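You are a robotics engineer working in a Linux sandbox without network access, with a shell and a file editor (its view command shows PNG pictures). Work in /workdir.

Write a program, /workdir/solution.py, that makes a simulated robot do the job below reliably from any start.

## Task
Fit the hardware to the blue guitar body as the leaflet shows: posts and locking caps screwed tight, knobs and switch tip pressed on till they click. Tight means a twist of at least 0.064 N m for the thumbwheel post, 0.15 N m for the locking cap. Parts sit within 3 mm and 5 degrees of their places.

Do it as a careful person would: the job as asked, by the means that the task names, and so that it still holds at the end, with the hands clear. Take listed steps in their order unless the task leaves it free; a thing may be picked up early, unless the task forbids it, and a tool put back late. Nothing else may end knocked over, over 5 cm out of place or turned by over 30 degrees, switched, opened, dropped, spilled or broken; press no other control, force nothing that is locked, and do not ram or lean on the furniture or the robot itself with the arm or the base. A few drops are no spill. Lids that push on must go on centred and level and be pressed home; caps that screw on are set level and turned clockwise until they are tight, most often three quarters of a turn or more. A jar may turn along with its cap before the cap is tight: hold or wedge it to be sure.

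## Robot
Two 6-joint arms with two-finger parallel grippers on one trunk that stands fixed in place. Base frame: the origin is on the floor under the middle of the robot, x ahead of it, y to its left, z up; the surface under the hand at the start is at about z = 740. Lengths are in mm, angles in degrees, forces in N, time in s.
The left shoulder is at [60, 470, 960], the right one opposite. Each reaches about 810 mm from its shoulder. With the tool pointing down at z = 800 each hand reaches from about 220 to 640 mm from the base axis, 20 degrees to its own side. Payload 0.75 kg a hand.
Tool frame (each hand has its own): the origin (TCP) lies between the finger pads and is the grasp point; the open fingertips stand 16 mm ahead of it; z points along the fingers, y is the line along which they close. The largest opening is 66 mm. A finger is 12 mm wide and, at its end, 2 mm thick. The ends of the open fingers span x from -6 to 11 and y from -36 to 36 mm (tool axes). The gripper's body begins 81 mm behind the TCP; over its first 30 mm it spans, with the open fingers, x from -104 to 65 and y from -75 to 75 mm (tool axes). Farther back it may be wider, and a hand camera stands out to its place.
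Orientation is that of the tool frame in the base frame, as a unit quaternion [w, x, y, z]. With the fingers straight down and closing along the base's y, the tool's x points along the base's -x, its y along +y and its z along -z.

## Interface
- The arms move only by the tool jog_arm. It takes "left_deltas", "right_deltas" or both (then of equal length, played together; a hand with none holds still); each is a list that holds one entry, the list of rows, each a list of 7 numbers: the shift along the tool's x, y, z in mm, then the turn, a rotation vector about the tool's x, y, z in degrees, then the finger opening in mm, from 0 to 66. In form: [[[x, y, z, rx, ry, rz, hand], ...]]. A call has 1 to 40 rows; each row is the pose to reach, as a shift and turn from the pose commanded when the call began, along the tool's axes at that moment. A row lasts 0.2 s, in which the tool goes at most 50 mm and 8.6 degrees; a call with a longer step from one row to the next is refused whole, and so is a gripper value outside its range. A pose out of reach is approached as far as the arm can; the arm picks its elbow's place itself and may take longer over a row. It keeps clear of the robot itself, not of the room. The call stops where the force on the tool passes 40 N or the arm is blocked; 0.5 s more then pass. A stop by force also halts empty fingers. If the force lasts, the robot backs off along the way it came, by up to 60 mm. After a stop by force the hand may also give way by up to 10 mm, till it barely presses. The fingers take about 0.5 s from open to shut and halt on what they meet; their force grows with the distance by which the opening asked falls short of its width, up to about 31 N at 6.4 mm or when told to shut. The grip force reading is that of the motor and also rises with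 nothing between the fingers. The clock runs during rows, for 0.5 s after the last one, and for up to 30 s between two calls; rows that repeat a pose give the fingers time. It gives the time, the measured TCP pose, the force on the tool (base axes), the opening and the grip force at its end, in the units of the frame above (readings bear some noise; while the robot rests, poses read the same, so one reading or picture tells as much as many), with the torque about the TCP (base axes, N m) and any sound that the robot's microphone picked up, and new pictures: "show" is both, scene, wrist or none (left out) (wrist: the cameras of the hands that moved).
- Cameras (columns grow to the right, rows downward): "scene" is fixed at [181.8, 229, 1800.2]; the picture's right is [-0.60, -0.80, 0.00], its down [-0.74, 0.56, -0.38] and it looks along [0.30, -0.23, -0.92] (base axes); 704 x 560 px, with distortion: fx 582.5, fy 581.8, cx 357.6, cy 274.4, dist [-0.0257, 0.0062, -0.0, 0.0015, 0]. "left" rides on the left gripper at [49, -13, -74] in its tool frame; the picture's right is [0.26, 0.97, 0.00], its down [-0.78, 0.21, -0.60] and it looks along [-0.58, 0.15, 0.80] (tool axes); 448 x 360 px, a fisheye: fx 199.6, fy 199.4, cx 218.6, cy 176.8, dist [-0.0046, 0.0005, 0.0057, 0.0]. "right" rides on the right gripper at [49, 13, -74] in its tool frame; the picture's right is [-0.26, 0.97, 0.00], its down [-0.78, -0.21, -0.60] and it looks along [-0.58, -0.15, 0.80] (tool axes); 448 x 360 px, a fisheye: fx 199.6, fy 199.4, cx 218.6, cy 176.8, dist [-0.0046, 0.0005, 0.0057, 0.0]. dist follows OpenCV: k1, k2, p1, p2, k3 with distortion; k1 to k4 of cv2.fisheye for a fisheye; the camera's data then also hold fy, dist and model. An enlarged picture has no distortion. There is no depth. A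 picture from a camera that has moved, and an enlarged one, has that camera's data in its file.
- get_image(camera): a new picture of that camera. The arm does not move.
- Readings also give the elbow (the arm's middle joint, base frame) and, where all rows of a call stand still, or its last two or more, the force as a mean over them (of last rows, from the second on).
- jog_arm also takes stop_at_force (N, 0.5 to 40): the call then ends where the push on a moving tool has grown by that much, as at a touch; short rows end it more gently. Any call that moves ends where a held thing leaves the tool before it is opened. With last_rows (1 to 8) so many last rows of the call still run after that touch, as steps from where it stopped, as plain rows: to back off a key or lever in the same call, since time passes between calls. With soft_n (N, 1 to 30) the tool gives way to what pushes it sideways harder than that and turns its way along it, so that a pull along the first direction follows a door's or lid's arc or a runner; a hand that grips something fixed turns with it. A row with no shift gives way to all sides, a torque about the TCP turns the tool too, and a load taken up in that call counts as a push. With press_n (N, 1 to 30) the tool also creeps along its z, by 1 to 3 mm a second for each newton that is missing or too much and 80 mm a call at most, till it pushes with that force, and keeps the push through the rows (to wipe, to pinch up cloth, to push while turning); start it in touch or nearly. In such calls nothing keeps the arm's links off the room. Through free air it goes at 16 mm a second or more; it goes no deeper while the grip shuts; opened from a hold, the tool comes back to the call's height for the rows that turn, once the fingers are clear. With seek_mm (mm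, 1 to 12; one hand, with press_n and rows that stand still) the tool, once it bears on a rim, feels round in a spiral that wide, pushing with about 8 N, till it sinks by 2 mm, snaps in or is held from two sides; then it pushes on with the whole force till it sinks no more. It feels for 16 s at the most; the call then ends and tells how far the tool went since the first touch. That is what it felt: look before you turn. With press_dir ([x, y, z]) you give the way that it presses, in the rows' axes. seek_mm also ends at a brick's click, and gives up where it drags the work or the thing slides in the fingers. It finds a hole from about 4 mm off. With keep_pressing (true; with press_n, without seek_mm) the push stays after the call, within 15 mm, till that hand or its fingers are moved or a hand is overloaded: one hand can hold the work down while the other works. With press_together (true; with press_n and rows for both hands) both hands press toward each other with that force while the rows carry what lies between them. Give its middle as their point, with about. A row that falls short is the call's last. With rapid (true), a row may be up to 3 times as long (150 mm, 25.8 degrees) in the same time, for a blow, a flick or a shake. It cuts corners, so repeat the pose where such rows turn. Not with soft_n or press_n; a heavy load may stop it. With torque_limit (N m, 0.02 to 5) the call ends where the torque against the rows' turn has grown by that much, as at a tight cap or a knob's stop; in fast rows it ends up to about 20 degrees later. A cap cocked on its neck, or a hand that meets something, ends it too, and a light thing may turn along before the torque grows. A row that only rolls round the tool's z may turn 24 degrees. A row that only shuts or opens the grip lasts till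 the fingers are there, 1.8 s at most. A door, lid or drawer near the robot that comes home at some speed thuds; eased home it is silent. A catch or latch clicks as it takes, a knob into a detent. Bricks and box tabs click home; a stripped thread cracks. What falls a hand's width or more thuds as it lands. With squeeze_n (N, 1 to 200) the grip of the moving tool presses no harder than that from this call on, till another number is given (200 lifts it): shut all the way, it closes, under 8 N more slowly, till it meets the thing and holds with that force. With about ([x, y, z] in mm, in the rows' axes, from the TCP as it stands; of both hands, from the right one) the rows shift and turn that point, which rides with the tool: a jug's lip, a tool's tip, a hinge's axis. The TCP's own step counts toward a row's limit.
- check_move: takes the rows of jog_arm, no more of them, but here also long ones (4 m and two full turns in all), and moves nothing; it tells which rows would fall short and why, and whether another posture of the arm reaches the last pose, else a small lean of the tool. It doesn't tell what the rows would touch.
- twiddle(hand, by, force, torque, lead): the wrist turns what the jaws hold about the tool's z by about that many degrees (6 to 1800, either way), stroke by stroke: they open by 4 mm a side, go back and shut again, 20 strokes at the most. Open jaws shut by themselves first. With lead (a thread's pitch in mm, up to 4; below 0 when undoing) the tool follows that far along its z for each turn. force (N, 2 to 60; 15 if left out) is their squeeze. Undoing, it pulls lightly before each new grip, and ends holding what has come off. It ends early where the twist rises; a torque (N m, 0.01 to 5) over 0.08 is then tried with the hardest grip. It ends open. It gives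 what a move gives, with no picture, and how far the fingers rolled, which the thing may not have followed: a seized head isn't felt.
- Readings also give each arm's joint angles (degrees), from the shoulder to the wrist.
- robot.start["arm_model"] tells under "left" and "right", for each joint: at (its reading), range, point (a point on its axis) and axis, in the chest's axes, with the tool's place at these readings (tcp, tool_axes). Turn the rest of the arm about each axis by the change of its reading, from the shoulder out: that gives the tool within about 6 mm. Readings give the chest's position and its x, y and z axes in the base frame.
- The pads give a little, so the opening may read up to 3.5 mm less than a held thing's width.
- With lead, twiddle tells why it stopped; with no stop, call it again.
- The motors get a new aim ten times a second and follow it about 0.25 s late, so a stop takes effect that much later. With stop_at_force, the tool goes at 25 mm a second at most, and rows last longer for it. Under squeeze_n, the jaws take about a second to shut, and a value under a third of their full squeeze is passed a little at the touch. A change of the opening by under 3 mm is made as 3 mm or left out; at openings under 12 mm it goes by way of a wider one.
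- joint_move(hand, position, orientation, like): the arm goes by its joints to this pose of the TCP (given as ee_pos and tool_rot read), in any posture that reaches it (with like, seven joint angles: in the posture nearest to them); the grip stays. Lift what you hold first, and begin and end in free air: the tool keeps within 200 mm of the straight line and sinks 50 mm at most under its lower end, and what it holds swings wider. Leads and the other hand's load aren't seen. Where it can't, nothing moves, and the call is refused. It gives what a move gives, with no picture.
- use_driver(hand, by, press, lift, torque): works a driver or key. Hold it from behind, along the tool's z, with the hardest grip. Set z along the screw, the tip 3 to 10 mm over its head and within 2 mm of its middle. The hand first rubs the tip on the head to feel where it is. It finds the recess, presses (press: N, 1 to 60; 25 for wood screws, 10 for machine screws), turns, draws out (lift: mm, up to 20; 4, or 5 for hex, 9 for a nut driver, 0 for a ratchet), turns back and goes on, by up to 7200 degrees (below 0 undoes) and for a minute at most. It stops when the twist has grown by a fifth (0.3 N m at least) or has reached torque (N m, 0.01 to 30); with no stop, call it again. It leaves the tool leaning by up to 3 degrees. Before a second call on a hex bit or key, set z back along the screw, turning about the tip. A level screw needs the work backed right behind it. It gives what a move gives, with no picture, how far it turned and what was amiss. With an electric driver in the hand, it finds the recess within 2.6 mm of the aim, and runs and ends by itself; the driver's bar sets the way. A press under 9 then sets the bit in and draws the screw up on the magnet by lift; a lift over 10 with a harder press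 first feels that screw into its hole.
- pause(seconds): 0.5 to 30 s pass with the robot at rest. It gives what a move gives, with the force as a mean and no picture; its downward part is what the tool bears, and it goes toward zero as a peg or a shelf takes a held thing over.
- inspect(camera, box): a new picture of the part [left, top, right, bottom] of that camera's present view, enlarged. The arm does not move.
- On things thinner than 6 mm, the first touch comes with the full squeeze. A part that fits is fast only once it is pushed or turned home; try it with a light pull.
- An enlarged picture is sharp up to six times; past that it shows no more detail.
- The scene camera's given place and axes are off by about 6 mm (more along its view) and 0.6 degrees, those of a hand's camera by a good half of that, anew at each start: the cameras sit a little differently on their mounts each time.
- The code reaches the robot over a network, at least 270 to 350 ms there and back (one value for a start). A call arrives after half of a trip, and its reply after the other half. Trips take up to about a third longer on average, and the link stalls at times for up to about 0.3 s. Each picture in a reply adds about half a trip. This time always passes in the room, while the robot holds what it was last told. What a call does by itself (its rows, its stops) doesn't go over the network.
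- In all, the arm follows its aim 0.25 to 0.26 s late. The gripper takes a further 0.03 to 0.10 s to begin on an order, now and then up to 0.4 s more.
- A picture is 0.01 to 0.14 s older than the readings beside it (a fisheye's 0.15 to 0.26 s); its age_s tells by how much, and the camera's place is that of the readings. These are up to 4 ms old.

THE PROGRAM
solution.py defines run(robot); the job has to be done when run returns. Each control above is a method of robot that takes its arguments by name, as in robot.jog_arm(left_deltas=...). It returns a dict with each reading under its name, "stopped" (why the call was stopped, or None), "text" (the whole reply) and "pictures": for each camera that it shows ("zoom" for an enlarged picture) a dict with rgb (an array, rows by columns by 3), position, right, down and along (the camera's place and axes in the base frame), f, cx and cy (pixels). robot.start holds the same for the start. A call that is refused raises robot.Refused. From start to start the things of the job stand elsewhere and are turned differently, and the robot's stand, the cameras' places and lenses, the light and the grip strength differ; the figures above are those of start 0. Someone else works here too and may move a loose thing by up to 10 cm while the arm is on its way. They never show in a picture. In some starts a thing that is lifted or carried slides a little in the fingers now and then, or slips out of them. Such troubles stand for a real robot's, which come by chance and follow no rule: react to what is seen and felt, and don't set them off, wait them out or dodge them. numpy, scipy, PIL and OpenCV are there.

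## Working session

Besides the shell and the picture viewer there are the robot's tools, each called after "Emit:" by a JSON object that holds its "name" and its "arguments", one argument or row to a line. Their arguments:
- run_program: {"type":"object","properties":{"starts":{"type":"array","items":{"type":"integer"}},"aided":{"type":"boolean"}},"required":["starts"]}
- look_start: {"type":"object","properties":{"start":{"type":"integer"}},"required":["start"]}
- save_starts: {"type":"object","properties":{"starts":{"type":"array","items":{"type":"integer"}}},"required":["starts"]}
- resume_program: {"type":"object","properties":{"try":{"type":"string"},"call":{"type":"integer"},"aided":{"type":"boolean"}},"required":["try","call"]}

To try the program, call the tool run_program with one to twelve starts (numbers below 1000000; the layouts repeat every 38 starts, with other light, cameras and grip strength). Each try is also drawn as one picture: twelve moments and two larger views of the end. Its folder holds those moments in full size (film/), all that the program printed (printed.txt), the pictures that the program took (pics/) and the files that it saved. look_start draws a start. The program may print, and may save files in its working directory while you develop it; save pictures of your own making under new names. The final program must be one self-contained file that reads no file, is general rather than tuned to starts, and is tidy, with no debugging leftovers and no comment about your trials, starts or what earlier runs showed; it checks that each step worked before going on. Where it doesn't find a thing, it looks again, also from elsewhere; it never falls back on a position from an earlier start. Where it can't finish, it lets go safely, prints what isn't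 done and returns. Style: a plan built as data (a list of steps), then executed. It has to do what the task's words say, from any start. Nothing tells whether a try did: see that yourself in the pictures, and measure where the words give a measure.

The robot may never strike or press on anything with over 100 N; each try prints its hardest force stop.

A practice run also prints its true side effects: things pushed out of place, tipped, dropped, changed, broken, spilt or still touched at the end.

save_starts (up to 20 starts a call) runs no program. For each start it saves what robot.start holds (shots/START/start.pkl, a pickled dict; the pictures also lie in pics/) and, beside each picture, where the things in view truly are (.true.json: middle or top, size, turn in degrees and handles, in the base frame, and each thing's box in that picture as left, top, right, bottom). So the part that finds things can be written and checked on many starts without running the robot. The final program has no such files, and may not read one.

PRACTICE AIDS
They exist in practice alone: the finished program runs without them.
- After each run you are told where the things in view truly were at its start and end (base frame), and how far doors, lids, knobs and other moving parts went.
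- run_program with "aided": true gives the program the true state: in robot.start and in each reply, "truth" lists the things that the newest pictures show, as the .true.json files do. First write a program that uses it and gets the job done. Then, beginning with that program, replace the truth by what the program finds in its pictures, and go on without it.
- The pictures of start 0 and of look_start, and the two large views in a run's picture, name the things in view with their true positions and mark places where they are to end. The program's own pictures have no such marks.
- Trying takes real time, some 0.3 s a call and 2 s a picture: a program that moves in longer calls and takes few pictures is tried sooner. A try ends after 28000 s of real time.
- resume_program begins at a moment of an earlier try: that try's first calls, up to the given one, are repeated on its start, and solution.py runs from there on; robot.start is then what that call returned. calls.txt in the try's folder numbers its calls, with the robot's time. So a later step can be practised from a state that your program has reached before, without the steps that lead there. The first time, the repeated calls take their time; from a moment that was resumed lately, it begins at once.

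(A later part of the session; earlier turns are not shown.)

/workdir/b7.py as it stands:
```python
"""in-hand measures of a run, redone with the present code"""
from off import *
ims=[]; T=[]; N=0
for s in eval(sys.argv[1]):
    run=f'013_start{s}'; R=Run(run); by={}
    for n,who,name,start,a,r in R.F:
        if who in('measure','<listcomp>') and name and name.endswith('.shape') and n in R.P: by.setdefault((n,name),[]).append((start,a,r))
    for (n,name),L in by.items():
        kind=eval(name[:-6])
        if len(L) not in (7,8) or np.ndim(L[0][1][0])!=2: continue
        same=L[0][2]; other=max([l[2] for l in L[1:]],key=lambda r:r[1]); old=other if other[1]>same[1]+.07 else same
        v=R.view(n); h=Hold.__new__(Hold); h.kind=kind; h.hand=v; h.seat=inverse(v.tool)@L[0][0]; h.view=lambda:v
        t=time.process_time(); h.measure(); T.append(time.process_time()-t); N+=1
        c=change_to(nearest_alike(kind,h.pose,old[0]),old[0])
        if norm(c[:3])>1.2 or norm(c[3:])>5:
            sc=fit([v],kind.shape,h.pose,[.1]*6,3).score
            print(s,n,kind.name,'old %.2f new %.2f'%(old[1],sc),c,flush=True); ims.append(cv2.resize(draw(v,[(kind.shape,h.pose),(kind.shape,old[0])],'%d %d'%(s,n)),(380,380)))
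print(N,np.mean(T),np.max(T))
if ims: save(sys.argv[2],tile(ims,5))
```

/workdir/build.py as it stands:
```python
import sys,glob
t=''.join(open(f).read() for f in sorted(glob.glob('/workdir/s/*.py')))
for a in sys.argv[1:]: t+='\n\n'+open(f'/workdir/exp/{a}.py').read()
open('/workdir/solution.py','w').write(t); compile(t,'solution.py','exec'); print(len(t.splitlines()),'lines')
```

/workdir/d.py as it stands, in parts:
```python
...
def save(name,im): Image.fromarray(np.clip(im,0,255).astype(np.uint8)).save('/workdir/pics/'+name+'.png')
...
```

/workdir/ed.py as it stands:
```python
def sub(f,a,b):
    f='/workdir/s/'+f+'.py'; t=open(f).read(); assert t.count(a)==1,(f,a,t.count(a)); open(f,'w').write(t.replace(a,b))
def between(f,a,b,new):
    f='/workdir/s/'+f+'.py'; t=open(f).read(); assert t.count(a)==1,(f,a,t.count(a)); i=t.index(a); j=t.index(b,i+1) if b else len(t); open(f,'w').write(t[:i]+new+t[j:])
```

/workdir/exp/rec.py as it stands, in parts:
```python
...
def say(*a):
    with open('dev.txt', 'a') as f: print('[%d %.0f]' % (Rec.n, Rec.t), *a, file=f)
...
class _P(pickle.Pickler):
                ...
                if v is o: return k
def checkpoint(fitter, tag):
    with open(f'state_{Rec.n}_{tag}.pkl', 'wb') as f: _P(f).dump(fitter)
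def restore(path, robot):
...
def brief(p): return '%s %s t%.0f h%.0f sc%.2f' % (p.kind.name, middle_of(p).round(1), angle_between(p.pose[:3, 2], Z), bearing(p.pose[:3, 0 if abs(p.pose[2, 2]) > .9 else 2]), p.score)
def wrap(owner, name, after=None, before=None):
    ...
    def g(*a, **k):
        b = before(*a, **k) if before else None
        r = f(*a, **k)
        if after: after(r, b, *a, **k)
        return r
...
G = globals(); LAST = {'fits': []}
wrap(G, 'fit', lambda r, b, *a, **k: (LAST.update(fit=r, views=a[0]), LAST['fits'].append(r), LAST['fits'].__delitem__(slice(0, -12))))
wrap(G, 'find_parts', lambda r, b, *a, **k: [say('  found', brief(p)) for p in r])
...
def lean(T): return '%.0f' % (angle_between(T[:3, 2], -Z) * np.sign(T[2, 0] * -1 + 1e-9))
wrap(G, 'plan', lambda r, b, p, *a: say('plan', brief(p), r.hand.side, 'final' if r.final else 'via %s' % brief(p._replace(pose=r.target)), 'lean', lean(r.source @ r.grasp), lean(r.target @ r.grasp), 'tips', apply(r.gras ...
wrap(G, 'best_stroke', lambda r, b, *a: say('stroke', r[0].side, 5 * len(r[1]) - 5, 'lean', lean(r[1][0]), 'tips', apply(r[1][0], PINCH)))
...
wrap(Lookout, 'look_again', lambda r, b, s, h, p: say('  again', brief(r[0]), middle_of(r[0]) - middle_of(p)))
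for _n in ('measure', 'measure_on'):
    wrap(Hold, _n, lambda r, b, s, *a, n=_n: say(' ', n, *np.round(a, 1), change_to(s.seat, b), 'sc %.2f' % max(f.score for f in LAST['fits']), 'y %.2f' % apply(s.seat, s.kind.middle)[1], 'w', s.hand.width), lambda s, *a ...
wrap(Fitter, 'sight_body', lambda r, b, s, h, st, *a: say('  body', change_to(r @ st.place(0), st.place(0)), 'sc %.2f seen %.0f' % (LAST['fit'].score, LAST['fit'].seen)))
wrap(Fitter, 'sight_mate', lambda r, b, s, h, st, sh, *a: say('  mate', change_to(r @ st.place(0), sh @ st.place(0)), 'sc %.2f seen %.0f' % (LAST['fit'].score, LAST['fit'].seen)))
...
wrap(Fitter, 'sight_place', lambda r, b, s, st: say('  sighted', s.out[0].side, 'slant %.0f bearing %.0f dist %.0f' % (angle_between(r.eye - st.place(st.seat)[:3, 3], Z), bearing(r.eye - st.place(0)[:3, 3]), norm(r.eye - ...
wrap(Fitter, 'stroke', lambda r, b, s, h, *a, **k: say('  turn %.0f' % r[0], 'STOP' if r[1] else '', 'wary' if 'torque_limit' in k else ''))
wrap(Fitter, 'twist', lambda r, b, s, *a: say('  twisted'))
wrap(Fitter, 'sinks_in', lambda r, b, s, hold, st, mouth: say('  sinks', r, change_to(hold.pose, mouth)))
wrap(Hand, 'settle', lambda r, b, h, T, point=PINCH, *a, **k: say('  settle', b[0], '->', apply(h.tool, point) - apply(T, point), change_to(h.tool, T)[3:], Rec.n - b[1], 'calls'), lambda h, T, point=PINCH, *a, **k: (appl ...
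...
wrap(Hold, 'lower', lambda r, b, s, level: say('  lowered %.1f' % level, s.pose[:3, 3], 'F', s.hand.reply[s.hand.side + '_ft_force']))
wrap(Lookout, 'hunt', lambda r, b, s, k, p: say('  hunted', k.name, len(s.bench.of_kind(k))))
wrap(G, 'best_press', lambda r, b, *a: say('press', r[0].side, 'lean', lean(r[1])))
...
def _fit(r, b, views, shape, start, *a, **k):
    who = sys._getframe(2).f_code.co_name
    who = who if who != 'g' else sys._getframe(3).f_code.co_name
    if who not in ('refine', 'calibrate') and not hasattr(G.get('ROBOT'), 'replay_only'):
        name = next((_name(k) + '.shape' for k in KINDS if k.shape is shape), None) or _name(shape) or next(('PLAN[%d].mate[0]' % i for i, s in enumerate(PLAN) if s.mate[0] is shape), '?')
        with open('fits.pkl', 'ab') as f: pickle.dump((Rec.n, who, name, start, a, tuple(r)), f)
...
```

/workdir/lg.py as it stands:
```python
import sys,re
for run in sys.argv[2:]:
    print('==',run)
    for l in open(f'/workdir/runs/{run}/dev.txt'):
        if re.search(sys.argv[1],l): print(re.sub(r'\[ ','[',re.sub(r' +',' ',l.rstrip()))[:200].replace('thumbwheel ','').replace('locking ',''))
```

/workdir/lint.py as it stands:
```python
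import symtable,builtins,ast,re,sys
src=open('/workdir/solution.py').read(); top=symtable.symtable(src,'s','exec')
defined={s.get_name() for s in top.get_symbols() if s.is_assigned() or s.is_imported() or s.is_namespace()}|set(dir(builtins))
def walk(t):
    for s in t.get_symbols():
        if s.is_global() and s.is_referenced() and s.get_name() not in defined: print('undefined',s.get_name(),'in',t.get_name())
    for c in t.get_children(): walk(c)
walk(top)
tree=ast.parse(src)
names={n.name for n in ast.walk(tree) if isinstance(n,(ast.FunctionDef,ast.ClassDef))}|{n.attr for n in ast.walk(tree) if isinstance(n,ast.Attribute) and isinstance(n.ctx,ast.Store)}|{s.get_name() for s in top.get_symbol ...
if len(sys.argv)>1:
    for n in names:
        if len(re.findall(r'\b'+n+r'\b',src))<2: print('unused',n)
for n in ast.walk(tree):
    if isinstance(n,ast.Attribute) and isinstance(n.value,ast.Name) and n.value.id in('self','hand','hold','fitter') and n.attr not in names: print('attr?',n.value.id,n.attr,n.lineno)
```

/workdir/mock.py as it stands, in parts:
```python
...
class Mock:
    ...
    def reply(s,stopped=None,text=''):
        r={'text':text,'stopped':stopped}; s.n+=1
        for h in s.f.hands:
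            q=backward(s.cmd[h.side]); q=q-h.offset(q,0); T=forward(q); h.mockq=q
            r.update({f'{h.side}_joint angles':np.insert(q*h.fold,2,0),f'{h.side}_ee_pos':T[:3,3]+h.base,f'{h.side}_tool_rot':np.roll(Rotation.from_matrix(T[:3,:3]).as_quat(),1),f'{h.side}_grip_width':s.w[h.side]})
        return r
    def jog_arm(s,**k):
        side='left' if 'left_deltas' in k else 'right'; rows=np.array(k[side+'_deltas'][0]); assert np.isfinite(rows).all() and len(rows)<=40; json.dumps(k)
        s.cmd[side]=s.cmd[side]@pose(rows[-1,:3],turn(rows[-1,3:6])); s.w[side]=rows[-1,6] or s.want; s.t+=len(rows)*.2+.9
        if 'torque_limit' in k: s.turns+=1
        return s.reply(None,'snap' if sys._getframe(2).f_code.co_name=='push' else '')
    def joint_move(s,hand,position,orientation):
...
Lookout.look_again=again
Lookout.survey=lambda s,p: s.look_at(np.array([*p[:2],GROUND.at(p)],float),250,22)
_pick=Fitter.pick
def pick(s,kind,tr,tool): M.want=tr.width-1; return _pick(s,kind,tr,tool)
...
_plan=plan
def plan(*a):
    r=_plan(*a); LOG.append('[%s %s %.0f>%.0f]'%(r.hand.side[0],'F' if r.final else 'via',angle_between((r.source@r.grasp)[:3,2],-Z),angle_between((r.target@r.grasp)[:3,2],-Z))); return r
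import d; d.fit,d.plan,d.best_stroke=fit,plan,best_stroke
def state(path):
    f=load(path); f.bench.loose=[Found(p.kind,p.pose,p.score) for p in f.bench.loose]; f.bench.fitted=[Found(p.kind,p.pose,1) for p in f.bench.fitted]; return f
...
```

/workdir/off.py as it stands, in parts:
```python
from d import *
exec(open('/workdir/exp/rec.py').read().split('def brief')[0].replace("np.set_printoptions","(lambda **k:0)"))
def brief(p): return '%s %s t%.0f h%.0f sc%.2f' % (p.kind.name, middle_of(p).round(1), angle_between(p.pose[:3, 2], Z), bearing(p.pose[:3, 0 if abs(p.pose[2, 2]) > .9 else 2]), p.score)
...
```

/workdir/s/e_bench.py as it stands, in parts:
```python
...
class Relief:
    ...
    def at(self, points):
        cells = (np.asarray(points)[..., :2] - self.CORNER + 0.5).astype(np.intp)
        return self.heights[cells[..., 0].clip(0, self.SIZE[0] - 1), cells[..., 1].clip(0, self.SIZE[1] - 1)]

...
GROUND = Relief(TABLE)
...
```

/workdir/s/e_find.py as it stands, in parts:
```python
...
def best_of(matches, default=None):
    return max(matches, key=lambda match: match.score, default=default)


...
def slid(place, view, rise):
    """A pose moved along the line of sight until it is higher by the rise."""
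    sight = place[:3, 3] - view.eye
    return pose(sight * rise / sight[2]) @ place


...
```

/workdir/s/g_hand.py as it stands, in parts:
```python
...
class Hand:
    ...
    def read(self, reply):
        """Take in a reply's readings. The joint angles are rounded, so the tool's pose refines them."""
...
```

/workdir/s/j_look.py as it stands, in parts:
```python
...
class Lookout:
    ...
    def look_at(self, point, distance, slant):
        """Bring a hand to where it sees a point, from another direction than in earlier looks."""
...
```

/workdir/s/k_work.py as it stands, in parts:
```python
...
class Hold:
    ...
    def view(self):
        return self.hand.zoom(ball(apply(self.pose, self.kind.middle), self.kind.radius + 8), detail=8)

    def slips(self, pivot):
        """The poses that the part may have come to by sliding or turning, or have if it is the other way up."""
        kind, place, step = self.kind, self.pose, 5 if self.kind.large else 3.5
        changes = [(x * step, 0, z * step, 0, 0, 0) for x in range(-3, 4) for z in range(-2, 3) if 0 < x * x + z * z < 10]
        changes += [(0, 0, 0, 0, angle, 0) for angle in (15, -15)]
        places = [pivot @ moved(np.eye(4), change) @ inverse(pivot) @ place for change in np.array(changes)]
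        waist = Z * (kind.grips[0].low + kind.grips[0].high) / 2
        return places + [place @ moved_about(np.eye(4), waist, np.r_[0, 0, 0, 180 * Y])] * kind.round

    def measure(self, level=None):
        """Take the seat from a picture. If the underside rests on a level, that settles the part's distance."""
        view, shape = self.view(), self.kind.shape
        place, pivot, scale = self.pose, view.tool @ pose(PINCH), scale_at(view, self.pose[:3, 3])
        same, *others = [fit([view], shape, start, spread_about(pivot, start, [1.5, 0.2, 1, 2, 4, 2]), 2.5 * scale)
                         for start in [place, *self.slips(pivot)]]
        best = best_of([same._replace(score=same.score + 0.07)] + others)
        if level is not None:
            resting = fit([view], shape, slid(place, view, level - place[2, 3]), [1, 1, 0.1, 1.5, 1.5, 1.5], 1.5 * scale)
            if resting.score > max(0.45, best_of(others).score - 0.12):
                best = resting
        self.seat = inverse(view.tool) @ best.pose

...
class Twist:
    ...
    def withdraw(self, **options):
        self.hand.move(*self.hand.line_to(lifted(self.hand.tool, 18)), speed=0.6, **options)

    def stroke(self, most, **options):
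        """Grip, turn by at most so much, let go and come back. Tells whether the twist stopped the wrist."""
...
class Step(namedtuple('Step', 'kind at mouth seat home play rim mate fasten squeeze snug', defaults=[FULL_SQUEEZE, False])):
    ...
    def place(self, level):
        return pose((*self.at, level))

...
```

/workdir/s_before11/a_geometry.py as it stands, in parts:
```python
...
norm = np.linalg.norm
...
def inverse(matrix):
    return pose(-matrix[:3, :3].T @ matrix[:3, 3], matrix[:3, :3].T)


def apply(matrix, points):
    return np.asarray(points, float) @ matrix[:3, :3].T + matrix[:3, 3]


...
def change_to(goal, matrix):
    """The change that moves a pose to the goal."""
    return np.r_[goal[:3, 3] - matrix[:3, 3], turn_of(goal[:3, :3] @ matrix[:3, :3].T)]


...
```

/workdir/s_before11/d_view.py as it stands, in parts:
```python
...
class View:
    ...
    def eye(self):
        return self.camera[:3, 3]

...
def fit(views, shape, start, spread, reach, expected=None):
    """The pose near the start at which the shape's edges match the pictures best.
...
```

View /workdir/pics/a.png

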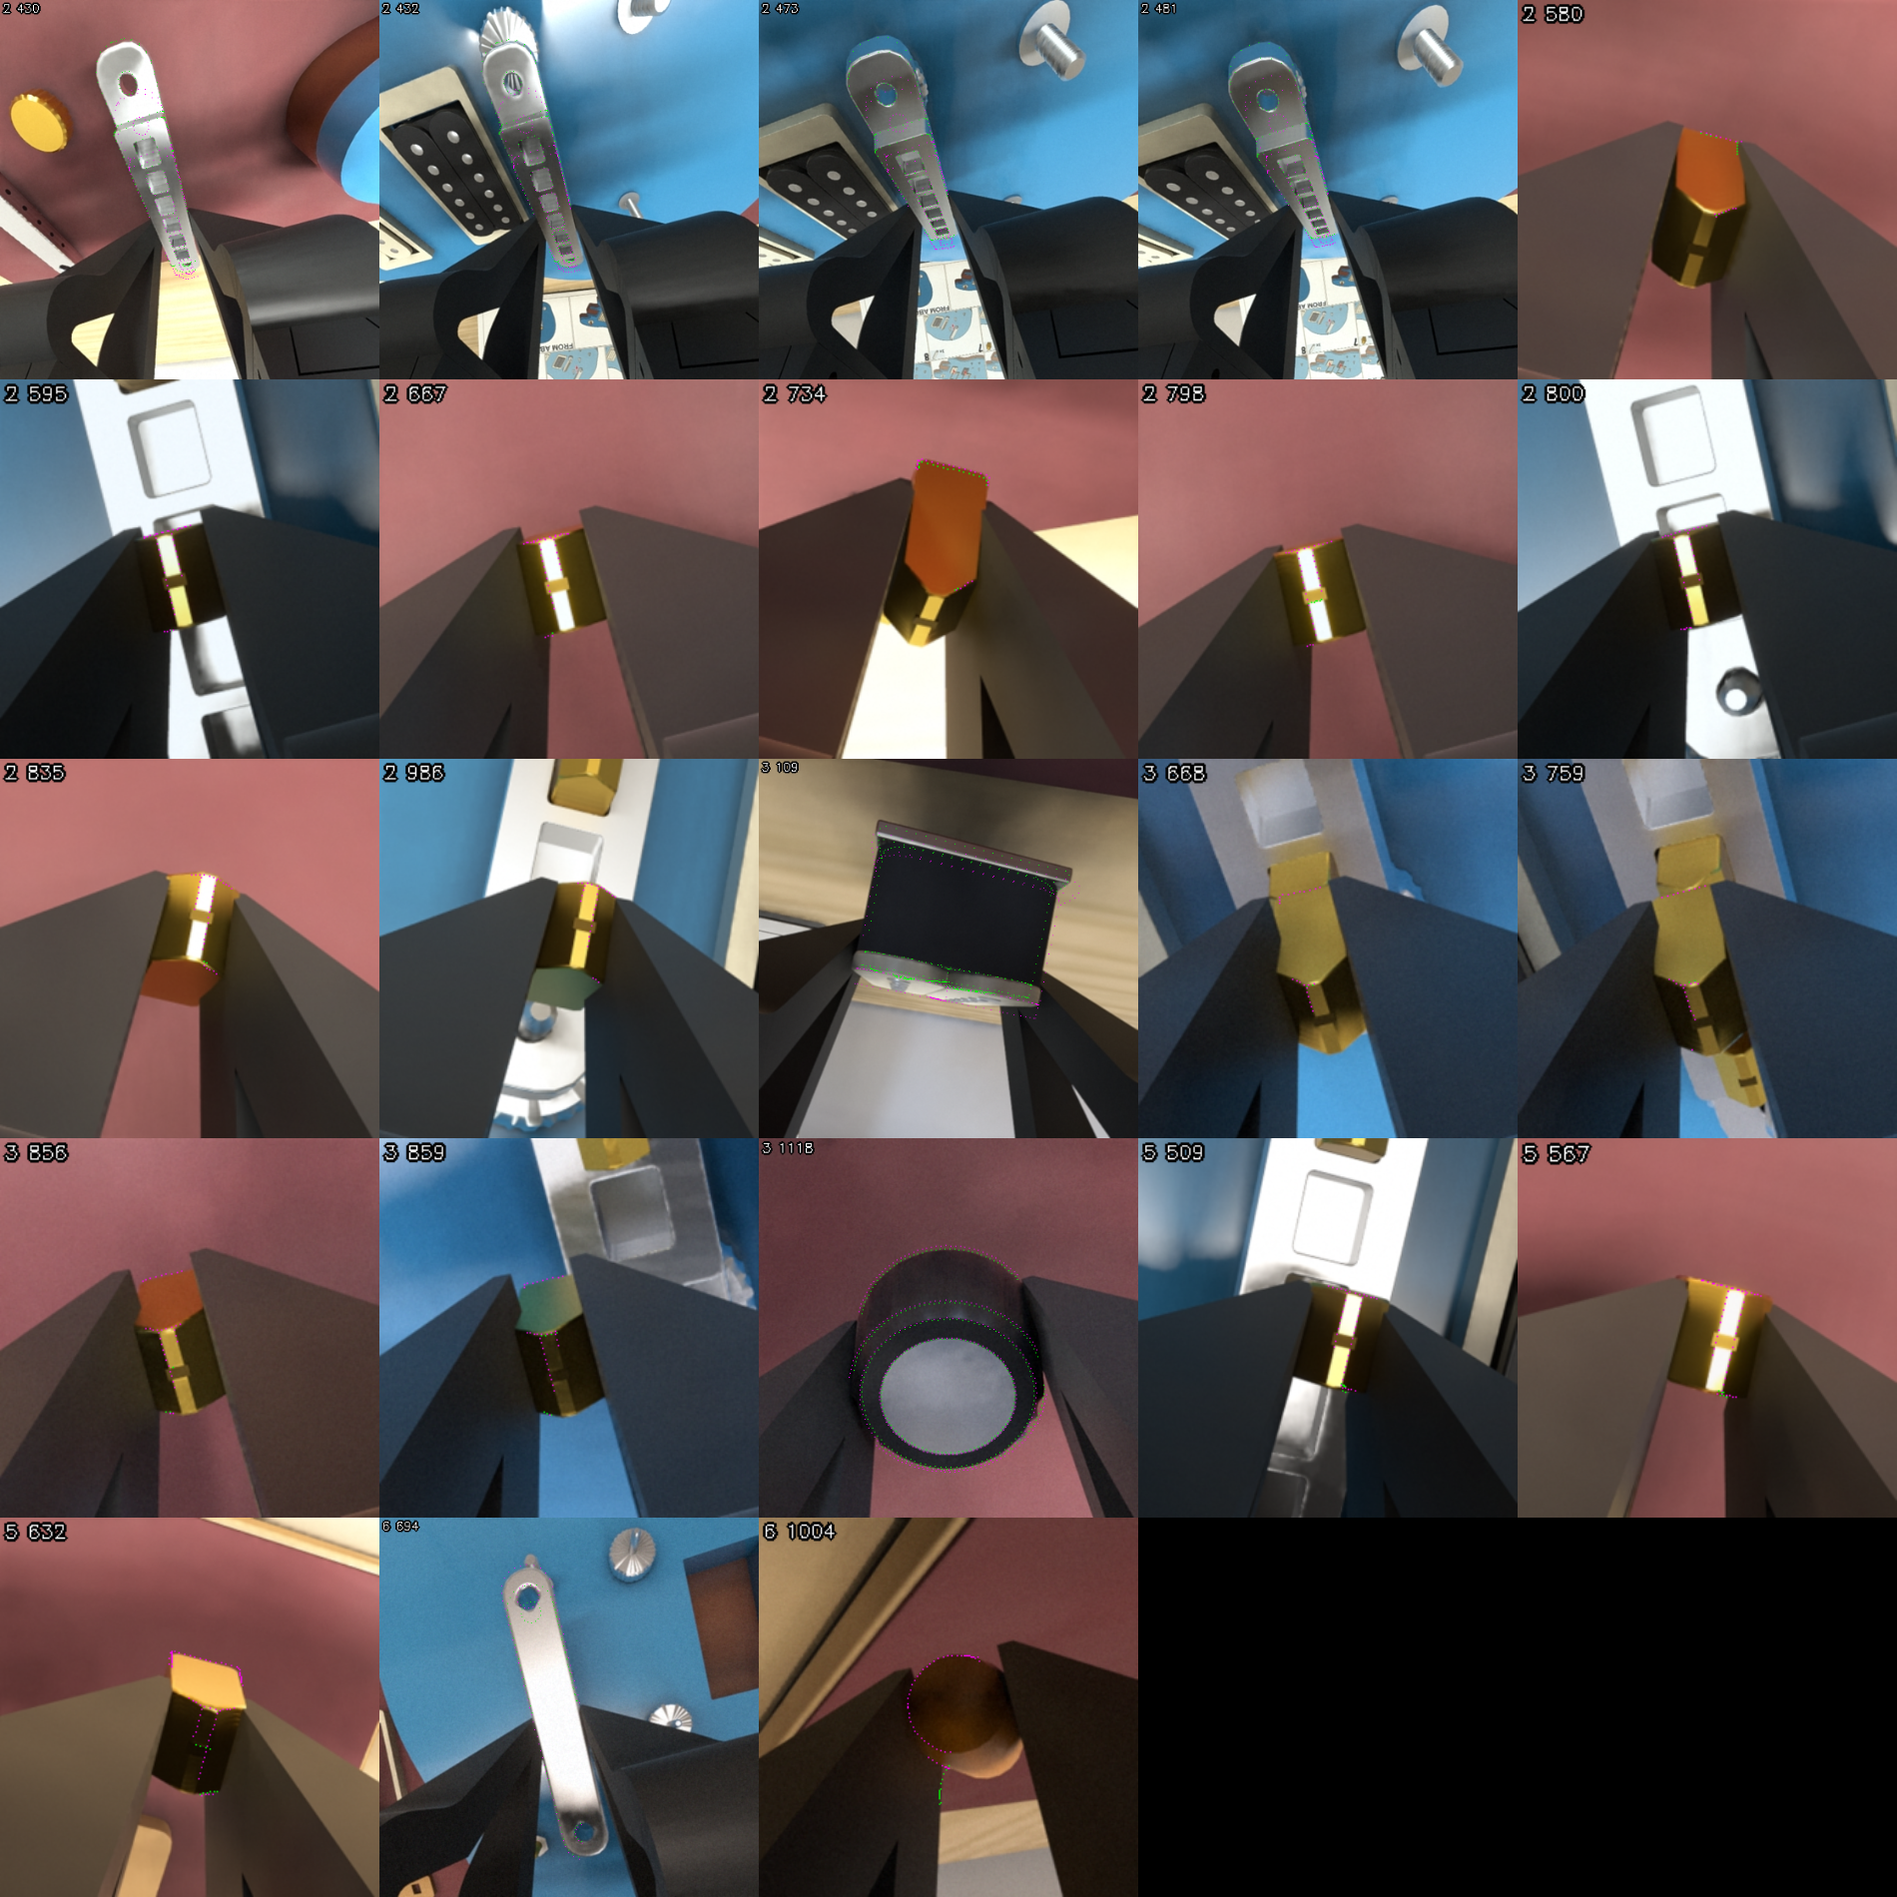

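```bash
cd /workdir && python3 - <<'E'
from ed import *
sub('k_work','''        kind, place, step = self.kind, self.pose, 5 if self.kind.large else 3.5
        changes = [(x * step, 0, z * step, 0, 0, 0) for x in range(-3, 4) for z in range(-2, 3) if 0 < x * x + z * z < 10]
''','''        kind, place, (step, far) = self.kind, self.pose, (5, 3) if self.kind.large else (3.5, 2)
        changes = [(x * step, 0, z * step, 0, 0, 0) for x in range(-3, 4) for z in range(-2, 3) if 0 < np.hypot(x, z) <= far]
''')
between('k_work','        best = best_of([same._replace','        self.seat = inverse(view.tool) @ best.pose','''        other = best_of(found._replace(score=found.score * min(found.seen / (0.9 * same.seen + 1e-6), 1) - 0.05
                                       - 0.006 * norm(apply(found.pose, middle) - apply(place, middle))) for found in others)
        best = best_of([same, other])
        if level is not None:
            resting = fit([view], shape, slid(place, view, level - place[2, 3]), [1, 1, 0.1, 1.5, 1.5, 1.5], 1.5 * scale)
            best = resting if resting.score > max(0.45, other.score - 0.05) else best
''')
sub('k_work','view, shape = self.view(), self.kind.shape','view, shape, middle = self.view(), self.kind.shape, self.kind.middle')
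E
(python3 b7.py '(2,3,4,5,6,7)' a > /tmp/o1 2>&1 & python3 b7.py '(8,10,11,12,16,18)' b > /tmp/o2 2>&1; wait); cat /tmp/o1 /tmp/o2; python3 -c "
from d import *
save('a',np.vstack([np.array(Image.open('pics/%s.png'%k)) for k in 'ab']))"
```

```text
2 430 bridge old 0.54 new 0.76 [-9.73 -0.07 -0.67  0.27 -1.32 -0.01]
2 432 bridge old 0.49 new 0.64 [-9.38  0.1  -0.39  0.79 -2.39 -0.14]
2 473 bridge old 0.41 new 0.68 [-7.64 -0.13 -1.94  1.09  2.65 -0.31]
2 481 bridge old 0.39 new 0.71 [-6.32 -0.25 -1.87  0.78  2.35 -0.22]
2 1281 knob old 0.59 new 0.65 [ 1.23 -0.17 -2.32  0.45 -0.15  0.  ]
2 1283 knob old 0.56 new 0.63 [ 0.75  0.55 -1.77  0.5   0.25 -0.  ]
3 109 cream pickup old 0.49 new 0.49 [ 4.75 -0.47 -5.91  0.03  1.63  0.05]
3 1118 knob old 0.51 new 0.63 [ 1.28  0.12 -2.28  0.13 -0.01  0.  ]
6 694 tailpiece old 0.58 new 0.64 [-1.5   0.46 -5.98 -2.47  2.51  0.27]
270 0.15252219241481482 0.3240581490000025
8 751 knob old 0.57 new 0.65 [ 1.11  0.02 -1.98  0.22  0.05 -0.  ]
8 779 knob old 0.54 new 0.61 [ 0.12 -0.33 -1.5   0.67  0.51  0.  ]
10 103 cream pickup old 0.23 new 0.51 [10.    5.83 -2.89  4.14  1.84  4.21]
10 1058 switch tip old 0.89 new 0.81 [ 0.05 -0.92  1.84 -0.01 -0.03  0.  ]
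11 600 saddle old 0.78 new 0.66 [-0.47 -0.12  0.41 -0.75  6.27 -1.39]
11 1131 switch tip old 0.90 new 0.91 [ 2.71 -0.4  -4.24 -1.58 -0.09 -1.09]
12 899 locking cap old 0.56 new 0.64 [ 1.3  -1.53 -0.95  0.17  0.1   0.05]
16 502 saddle old 0.82 new 0.75 [ 0.32  0.12  0.33  1.72 -4.98 -0.56]
16 572 saddle old 0.86 new 0.72 [-0.49 -0.03 -2.45  1.35  6.13 -0.71]
18 63 black pickup old 0.45 new 0.66 [ 5.07 -7.88  0.51  0.69  1.65 -0.19]
18 66 black pickup old 0.50 new 0.74 [ 9.25  0.08  0.27  0.01  1.82 -0.11]
18 1050 knob old 0.48 new 0.63 [ 1.21  0.17 -2.25 -0.35  0.08 -0.  ]
18 1161 knob old 0.69 new 0.73 [-0.05  0.17 -2.11 -0.32 -0.21  0.  ]
18 1254 switch tip old 0.87 new 0.85 [ 0.74 -1.68  1.01 -0.01  0.    0.06]
209 0.14783538672727273 0.3250776000000002
```

View /workdir/pics/a.png

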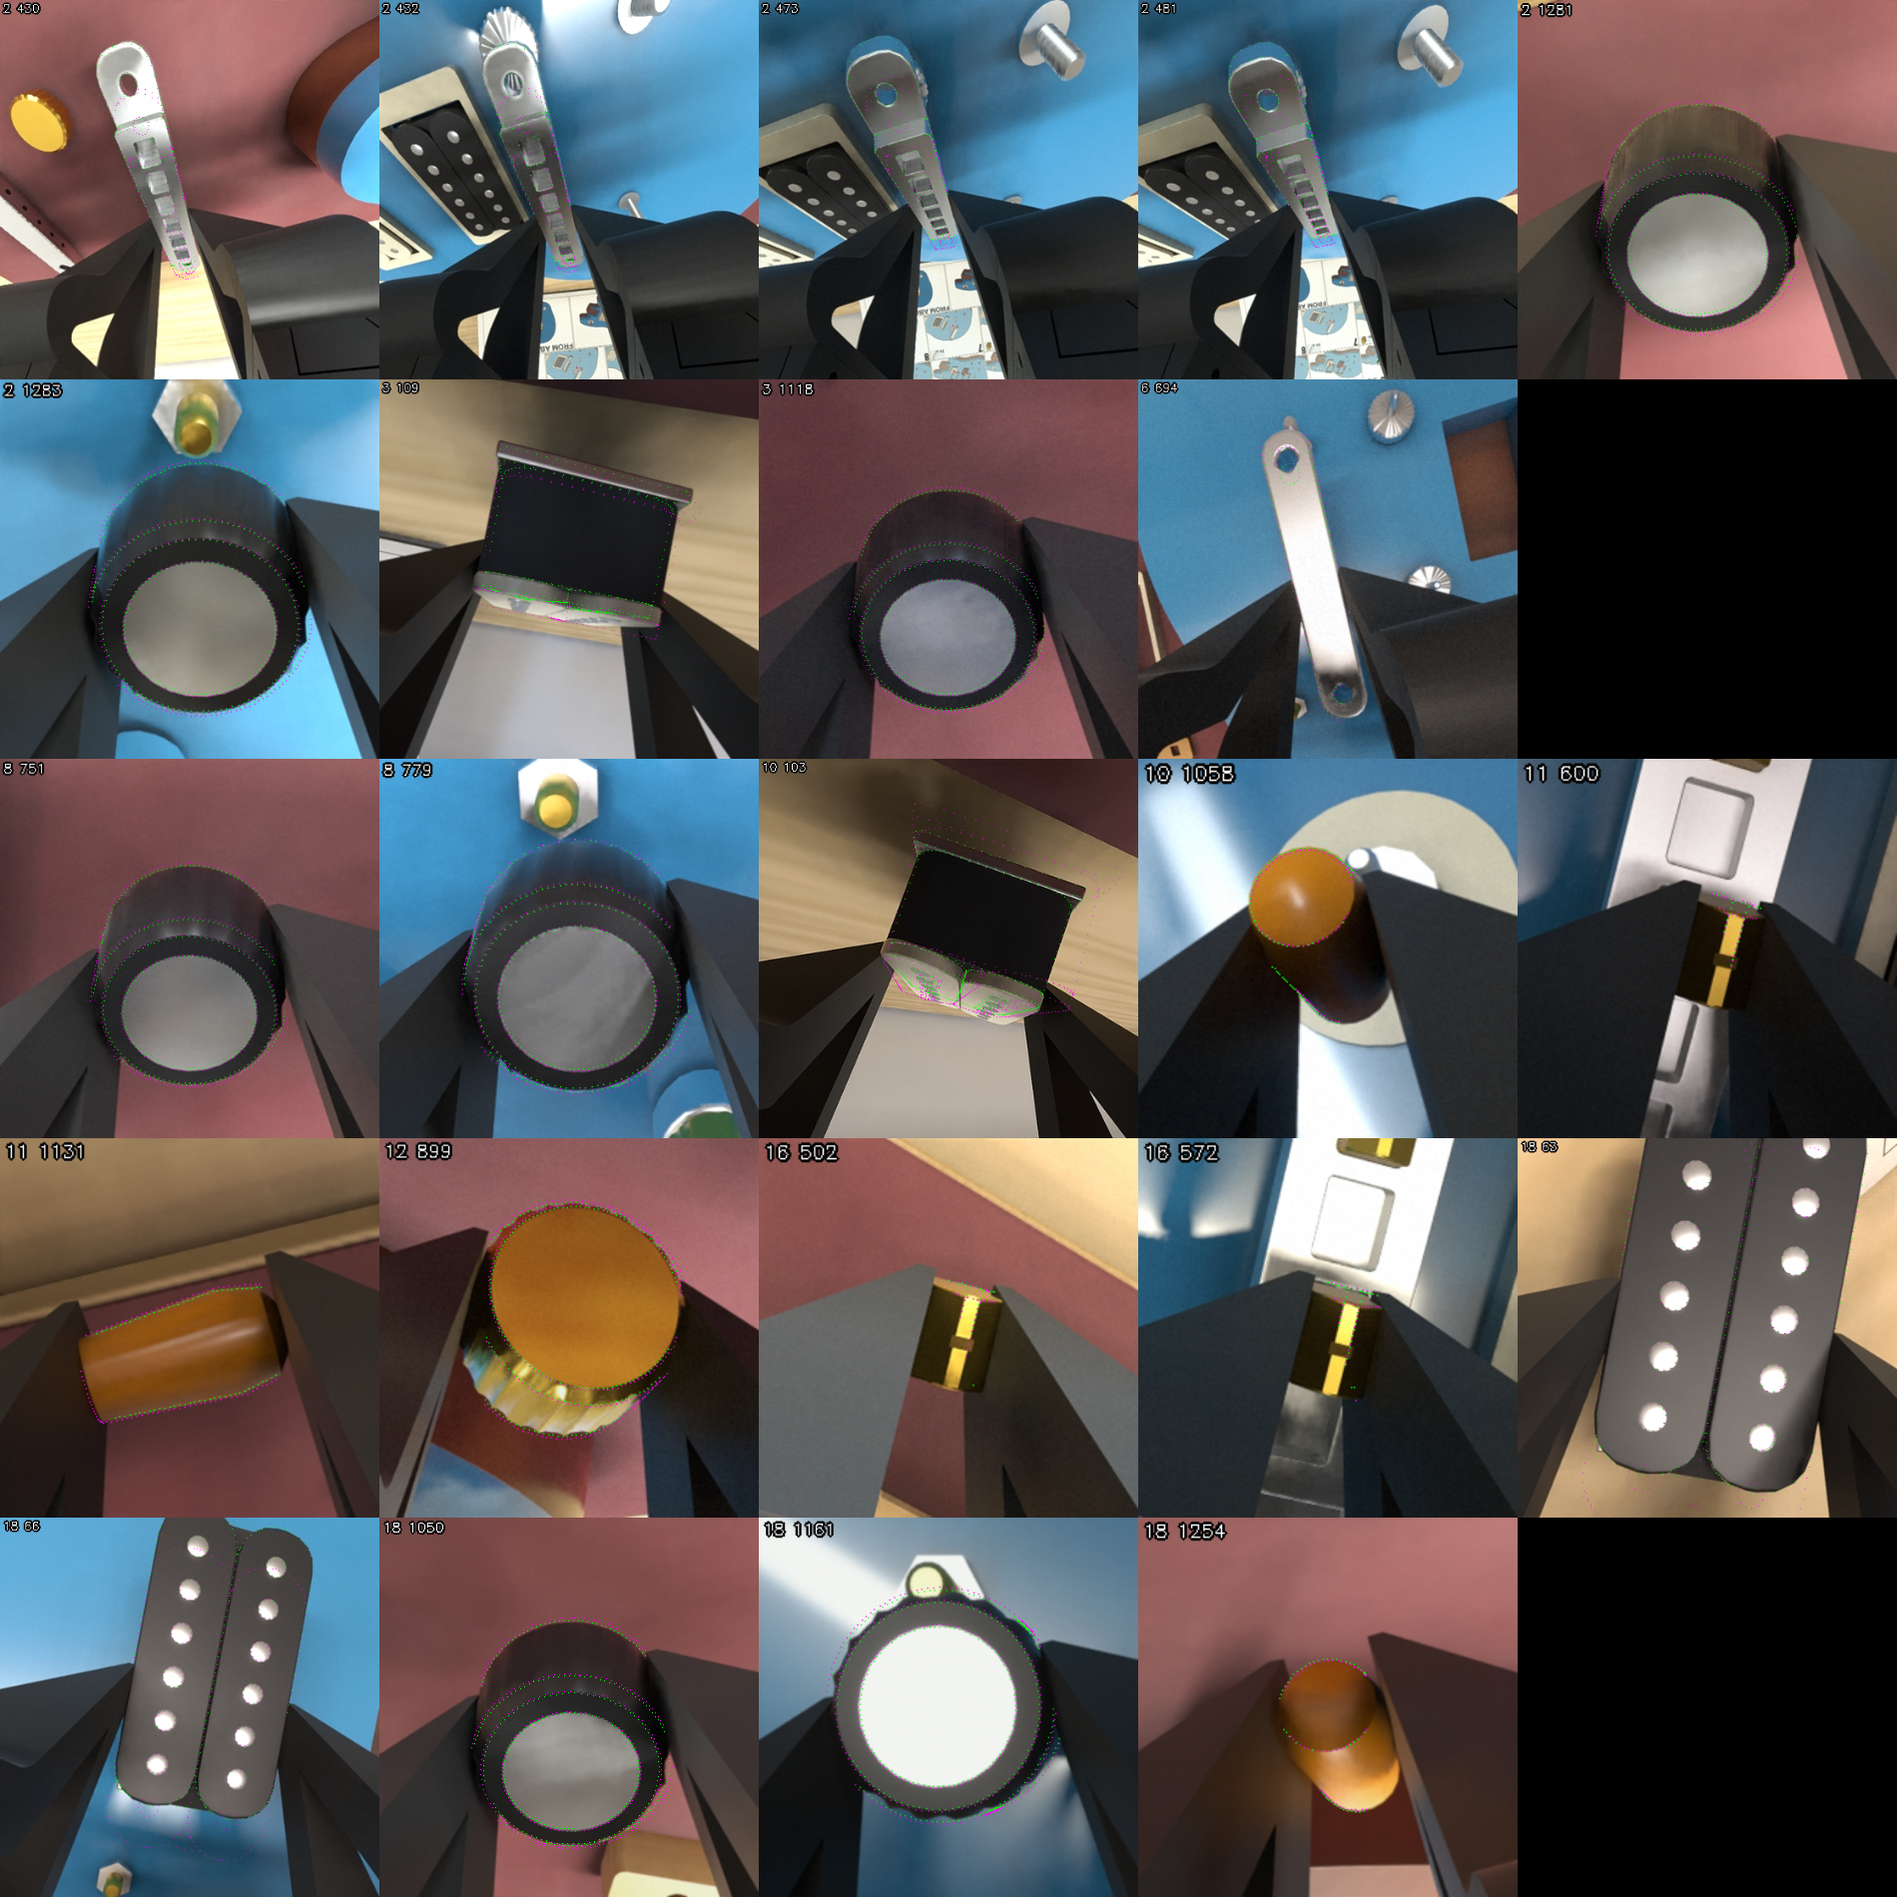

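```bash
cd /workdir && python3 - <<'E'
t=open('exp/rec.py').read()
def rep(a,b):
    global t
    assert t.count(a)==1,a; t=t.replace(a,b)
rep("lambda r, b, p, *a: say('plan', brief(p), r.hand.side","lambda r, b, p, *a: say('plan', brief(p), 'NONE') if r is None else say('plan', brief(p), 'w', r.width, r.hand.side")
rep("for _n in ('measure', 'measure_on'):","for _n in ('measure',):")
rep("'sc %.2f' % max(f.score for f in LAST['fits'])","'sc %.2f last %.2f' % (LAST['fits'][0].score, LAST['fits'][-1].score)")
rep("slice(0, -12)","slice(1, -12)")
rep("""wrap(Fitter, 'stroke', lambda r, b, s, h, *a, **k: say('  turn %.0f' % r[0], 'STOP' if r[1] else '', 'wary' if 'torque_limit' in k else ''))
wrap(Fitter, 'twist', lambda r, b, s, *a: say('  twisted'))
""","""wrap(Twist, 'stroke', lambda r, b, s, most, **k: (setattr(s, 'last', k), say('  turn %.0f' % (s.turned - b[0]), 'STOP' if r else '', 'wary' if 'torque_limit' in k else '', 'MISS' * (s.misses > b[1]), 'of %.0f' % most, k.get('torque_limit', ''))), lambda s, *a, **k: (s.turned, s.misses))
wrap(Twist, 'withdraw', None, lambda s, **k: (not k and s.last == {} and s.strokes < 60 and s.tools is not None and getattr(s, 'sense', 1)) and say('  CHECK', s.stroke(25, torque_limit=0.15 if s.squeeze > 100 else 0.1)))
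wrap(Fitter, 'tighten', lambda r, b, s, *a: say('  twisted', r))
wrap(Fitter, 'reframe', lambda r, b, s, c: say('  REFRAME', change_to(c, np.eye(4))))
wrap(Lookout, 'study', lambda r, b, s, k, p, reach: say('  study', k.name, p, reach, '->', r and brief(r), LAST.pop('tri', '')))
wrap(G, 'triangulated', lambda r, b, g, v: LAST.setdefault('tri', []).append(r and '%s %.2f>%.2f' % (r.kind.name, g[0].score, r.score)))
""")
rep("lambda r, b, s, k, p: say('  hunted'","lambda r, b, s, k, *p: say('  hunted'")
rep("""say('  body', change_to(r @ st.place(0), st.place(0)), 'sc %.2f seen %.0f' % (LAST['fit'].score, LAST['fit'].seen)))""","""say('  body', change_to(r @ st.place(0), st.place(0)), 'sc %.2f seen %.0f' % (LAST['fits'][0].score, LAST['fits'][0].seen)), lambda *a: LAST.update(fits=[]))""")
rep("if who not in ('refine', 'calibrate') and","if who not in ('refine', 'calibrate', 'borne_out', 'loose_guesses') and sys._getframe(3).f_code.co_name != 'borne_out' and")
rep("fitter, tag):\n","fitter, tag):\n")
open('exp/rec.py','w').write(t)
t=open('mock.py').read()
rep("        if 'torque_limit' in k: s.turns+=1\n        return s.reply(None,","        if 'torque_limit' in k and sys._getframe(3).f_locals['self'].turned>1440: return s.reply('torque')\n        return s.reply(None,")
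rep("Lookout.survey=lambda s,p: s.look_at(np.array([*p[:2],GROUND.at(p)],float),250,22)\n","")
rep("r=_plan(*a); LOG","r=_plan(*a); r and LOG")
rep("def state(path):","class _T(Twist):\n    def withdraw(s,**k): LOG.append('n%d/%.0f'%(s.strokes,s.turned)); return super().withdraw(**k)\nd.Twist=_T\ndef state(path):")
open('mock.py','w').write(t)
E
python3 build.py rec x5 && python3 lint.py | grep -v attr; ls runs/013_start2/state_*_0.pkl; timeout 550 python3 mock.py runs/013_start2/state_56_0.pkl 'range(20)'
```

```text
2441 lines
runs/013_start2/state_56_0.pkl
0 black pickup at (0, 0) sim 72 cpu 1 [l via 18>15] [r F 8>8] r43/154
1 cream pickup at (0, -88) sim 67 cpu 1 [l via 23>23] [r F 8>8] r43/154
2 pickup ring at (0, 0) sim 71 cpu 1 [l via 0>0] [r F 15>15] r46/153
3 pickup ring at (0, -88) sim 70 cpu 1 [l via 0>0] [r F 15>15] r46/153
4 thumbwheel post at (43, 44) sim 283 cpu 2 [r F 25>23] r43/141 stroke right 60 lean 25 n33/1595
5 thumbwheel post at (-43, 44) sim 213 cpu 1 [r F 38>53] r30/143 stroke right 180 lean 0 n18/1595
6 bridge at (0, 44) sim 35 cpu 1 [r F 15>15] r45/155
7 saddle at (26.25, 44) sim 82 cpu 2 [l via 0>0] [r F 30>30] r44/134
8 saddle at (15.75, 44) sim 72 cpu 1 [l via 0>0] [r F 22>23] r44/134
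9 saddle at (5.25, 44) sim 73 cpu 1 [l via 7>8] [r F 22>23] r44/134
10 saddle at (-5.25, 44) sim 73 cpu 1 [l via 23>23] [r F 23>23] r44/134
11 saddle at (-15.75, 44) sim 73 cpu 1 [l via 22>23] [r F 22>23] r44/134
12 saddle at (-26.25, 44) sim 53 cpu 1 [l F 45>45] l44/134
13 tailpiece at (0, 92) sim 42 cpu 1 [r F 23>23] r45/156
14 locking cap at (43, 92) sim 246 cpu 1 [r F 30>30] r22/136 stroke right 85 lean 35 n26/1595
15 locking cap at (-43, 92) sim 251 cpu 2 [r via 2>15] [r F 38>53] r32/136 stroke right 135 lean 20 n20/1595
16 knob at (-92, 18) sim 47 cpu 1 [r F 0>0] r34/139
17 knob at (-108, 72) sim 49 cpu 1 [r F 0>0] r44/139
18 knob at (-92, 128) sim 52 cpu 1 [r F 15>15] r44/139
TROUBLE no switch tip is to be seen
19 switch tip at (78, -144) sim 342 cpu 112
```

```bash
cd /workdir && python3 lg.py 'PRINT|FAILED' 013_start2 013_start3 013_start5 013_start11 013_start16 013_start18 013_start8 013_start12 | cut -c1-150
```

```text
== 013_start2
[492 1170] PRINT bridge at (0, 44): it does not go in; setting it aside
[969 1986] PRINT saddle at (-26.25, 44): it does not go in; setting it aside
== 013_start3
[365 700] PRINT post at (43, 44): it does not go in; setting it aside
[519 1191] PRINT post at (-43, 44): the fingers did not get hold of it; looking again
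[933 1954] PRINT tailpiece at (0, 92): it is not on its place; looking again
[940 1977] PRINT cap at (43, 92): it is not where it was; looking again
== 013_start5
== 013_start11
[119 282] PRINT pickup ring at (0, 0): it is not where it was; looking again
[321 797] PRINT post at (43, 44): it is not on its place; looking again
== 013_start16
[651 1498] PRINT tailpiece at (0, 92): it is not where it was; looking again
[838 2064] PRINT cap at (-43, 92): the fingers did not get hold of it; looking again
== 013_start18
[54 150] PRINT black pickup at (0, 0): it is not where it was; looking again
[123 274] PRINT black pickup at (0, 0): it is not on its place; looking again
[288 634] PRINT FAILED 0 no black pickup is to be seen
[297 656] PRINT cream pickup at (0, -88): it slipped out of the fingers; looking again
[433 926] PRINT FAILED 1 no cream pickup is to be seen
[433 926] PRINT post at (43, 44): no grasp takes the post to its place; looking again
[441 947] PRINT post at (43, 44): it is not where it was; looking again
[446 955] PRINT post at (43, 44): no grasp takes the post to its place; looking again
[591 1176] PRINT post at (43, 44): it does not go in; setting it aside
[605 1204] PRINT post at (43, 44): it slipped out of the fingers; looking again
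[618 1218] PRINT post at (43, 44): no grasp takes the post to its place; looking again
[625 1228] PRINT post at (43, 44): no grasp takes the post to its place; looking again
[628 1235] PRINT post at (43, 44): no grasp takes the post to its place; looking again
[638 1250] PRINT post at (43, 44): no grasp takes the post to its place; looking again
[646 1278] PRINT post at (43, 44): it is not where it was; looking again
[651 1283] PRINT FAILED 4 10 attempts were not enough
[653 1292] PRINT post at (-43, 44): it is not where it was; looking again
[661 1303] PRINT post at (-43, 44): no grasp takes the post to its place; looking again
[664 1308] PRINT post at (-43, 44): no grasp takes the post to its place; looking again
[667 1313] PRINT post at (-43, 44): no grasp takes the post to its place; looking again
[672 1319] PRINT post at (-43, 44): no grasp takes the post to its place; looking again
[676 1330] PRINT post at (-43, 44): no grasp takes the post to its place; looking again
[682 1336] PRINT post at (-43, 44): no grasp takes the post to its place; looking again
[687 1350] PRINT post at (-43, 44): no grasp takes the post to its place; looking again
[695 1364] PRINT post at (-43, 44): no grasp takes the post to its place; looking again
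[699 1372] PRINT post at (-43, 44): no grasp takes the post to its place; looking again
[703 1379] PRINT FAILED 5 10 attempts were not enough
[809 1688] PRINT cap at (43, 92): the fingers did not get hold of it; looking again
[956 1907] PRINT cap at (-43, 92): it does not go in; setting it aside
[1094 2258] PRINT knob at (-92, 18): it is not on its place; looking again
[1138 2337] PRINT knob at (-108, 72): it is not on its place; looking again
== 013_start8
[345 839] PRINT post at (-43, 44): the fingers did not get hold of it; looking again
[348 842] PRINT post at (-43, 44): no grasp takes the post to its place; looking again
[351 848] PRINT post at (-43, 44): no grasp takes the post to its place; looking again
[362 868] PRINT post at (-43, 44): no grasp takes the post to its place; looking again
[365 875] PRINT post at (-43, 44): no grasp takes the post to its place; looking again
[371 890] PRINT post at (-43, 44): no grasp takes the post to its place; looking again
[375 894] PRINT post at (-43, 44): no grasp takes the post to its place; looking again
[523 1180] PRINT FAILED 5 no post is to be seen
== 013_start12
[380 932] PRINT post at (-43, 44): the fingers did not get hold of it; looking again
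[422 1086] PRINT post at (-43, 44): the fingers did not get hold of it; looking again
[584 1382] PRINT FAILED 5 no post is to be seen
[769 1682] PRINT cap at (43, 92): it does not go in; setting it aside
[883 1843] PRINT cap at (43, 92): it does not go in; setting it aside
[1065 2239] PRINT cap at (43, 92): the fingers did not get hold of it; looking again
[1189 2578] PRINT cap at (-43, 92): the fingers did not get hold of it; looking again
[1383 2956] PRINT FAILED 15 no cap is to be seen
[1413 3005] PRINT knob at (-92, 18): it is not on its place; looking again
[1553 3211] PRINT knob at (-92, 18): it does not go in; setting it aside
[1665 3369] PRINT knob at (-92, 18): it does not go in; setting it aside
[1779 3527] PRINT knob at (-92, 18): it does not go in; setting it aside
```

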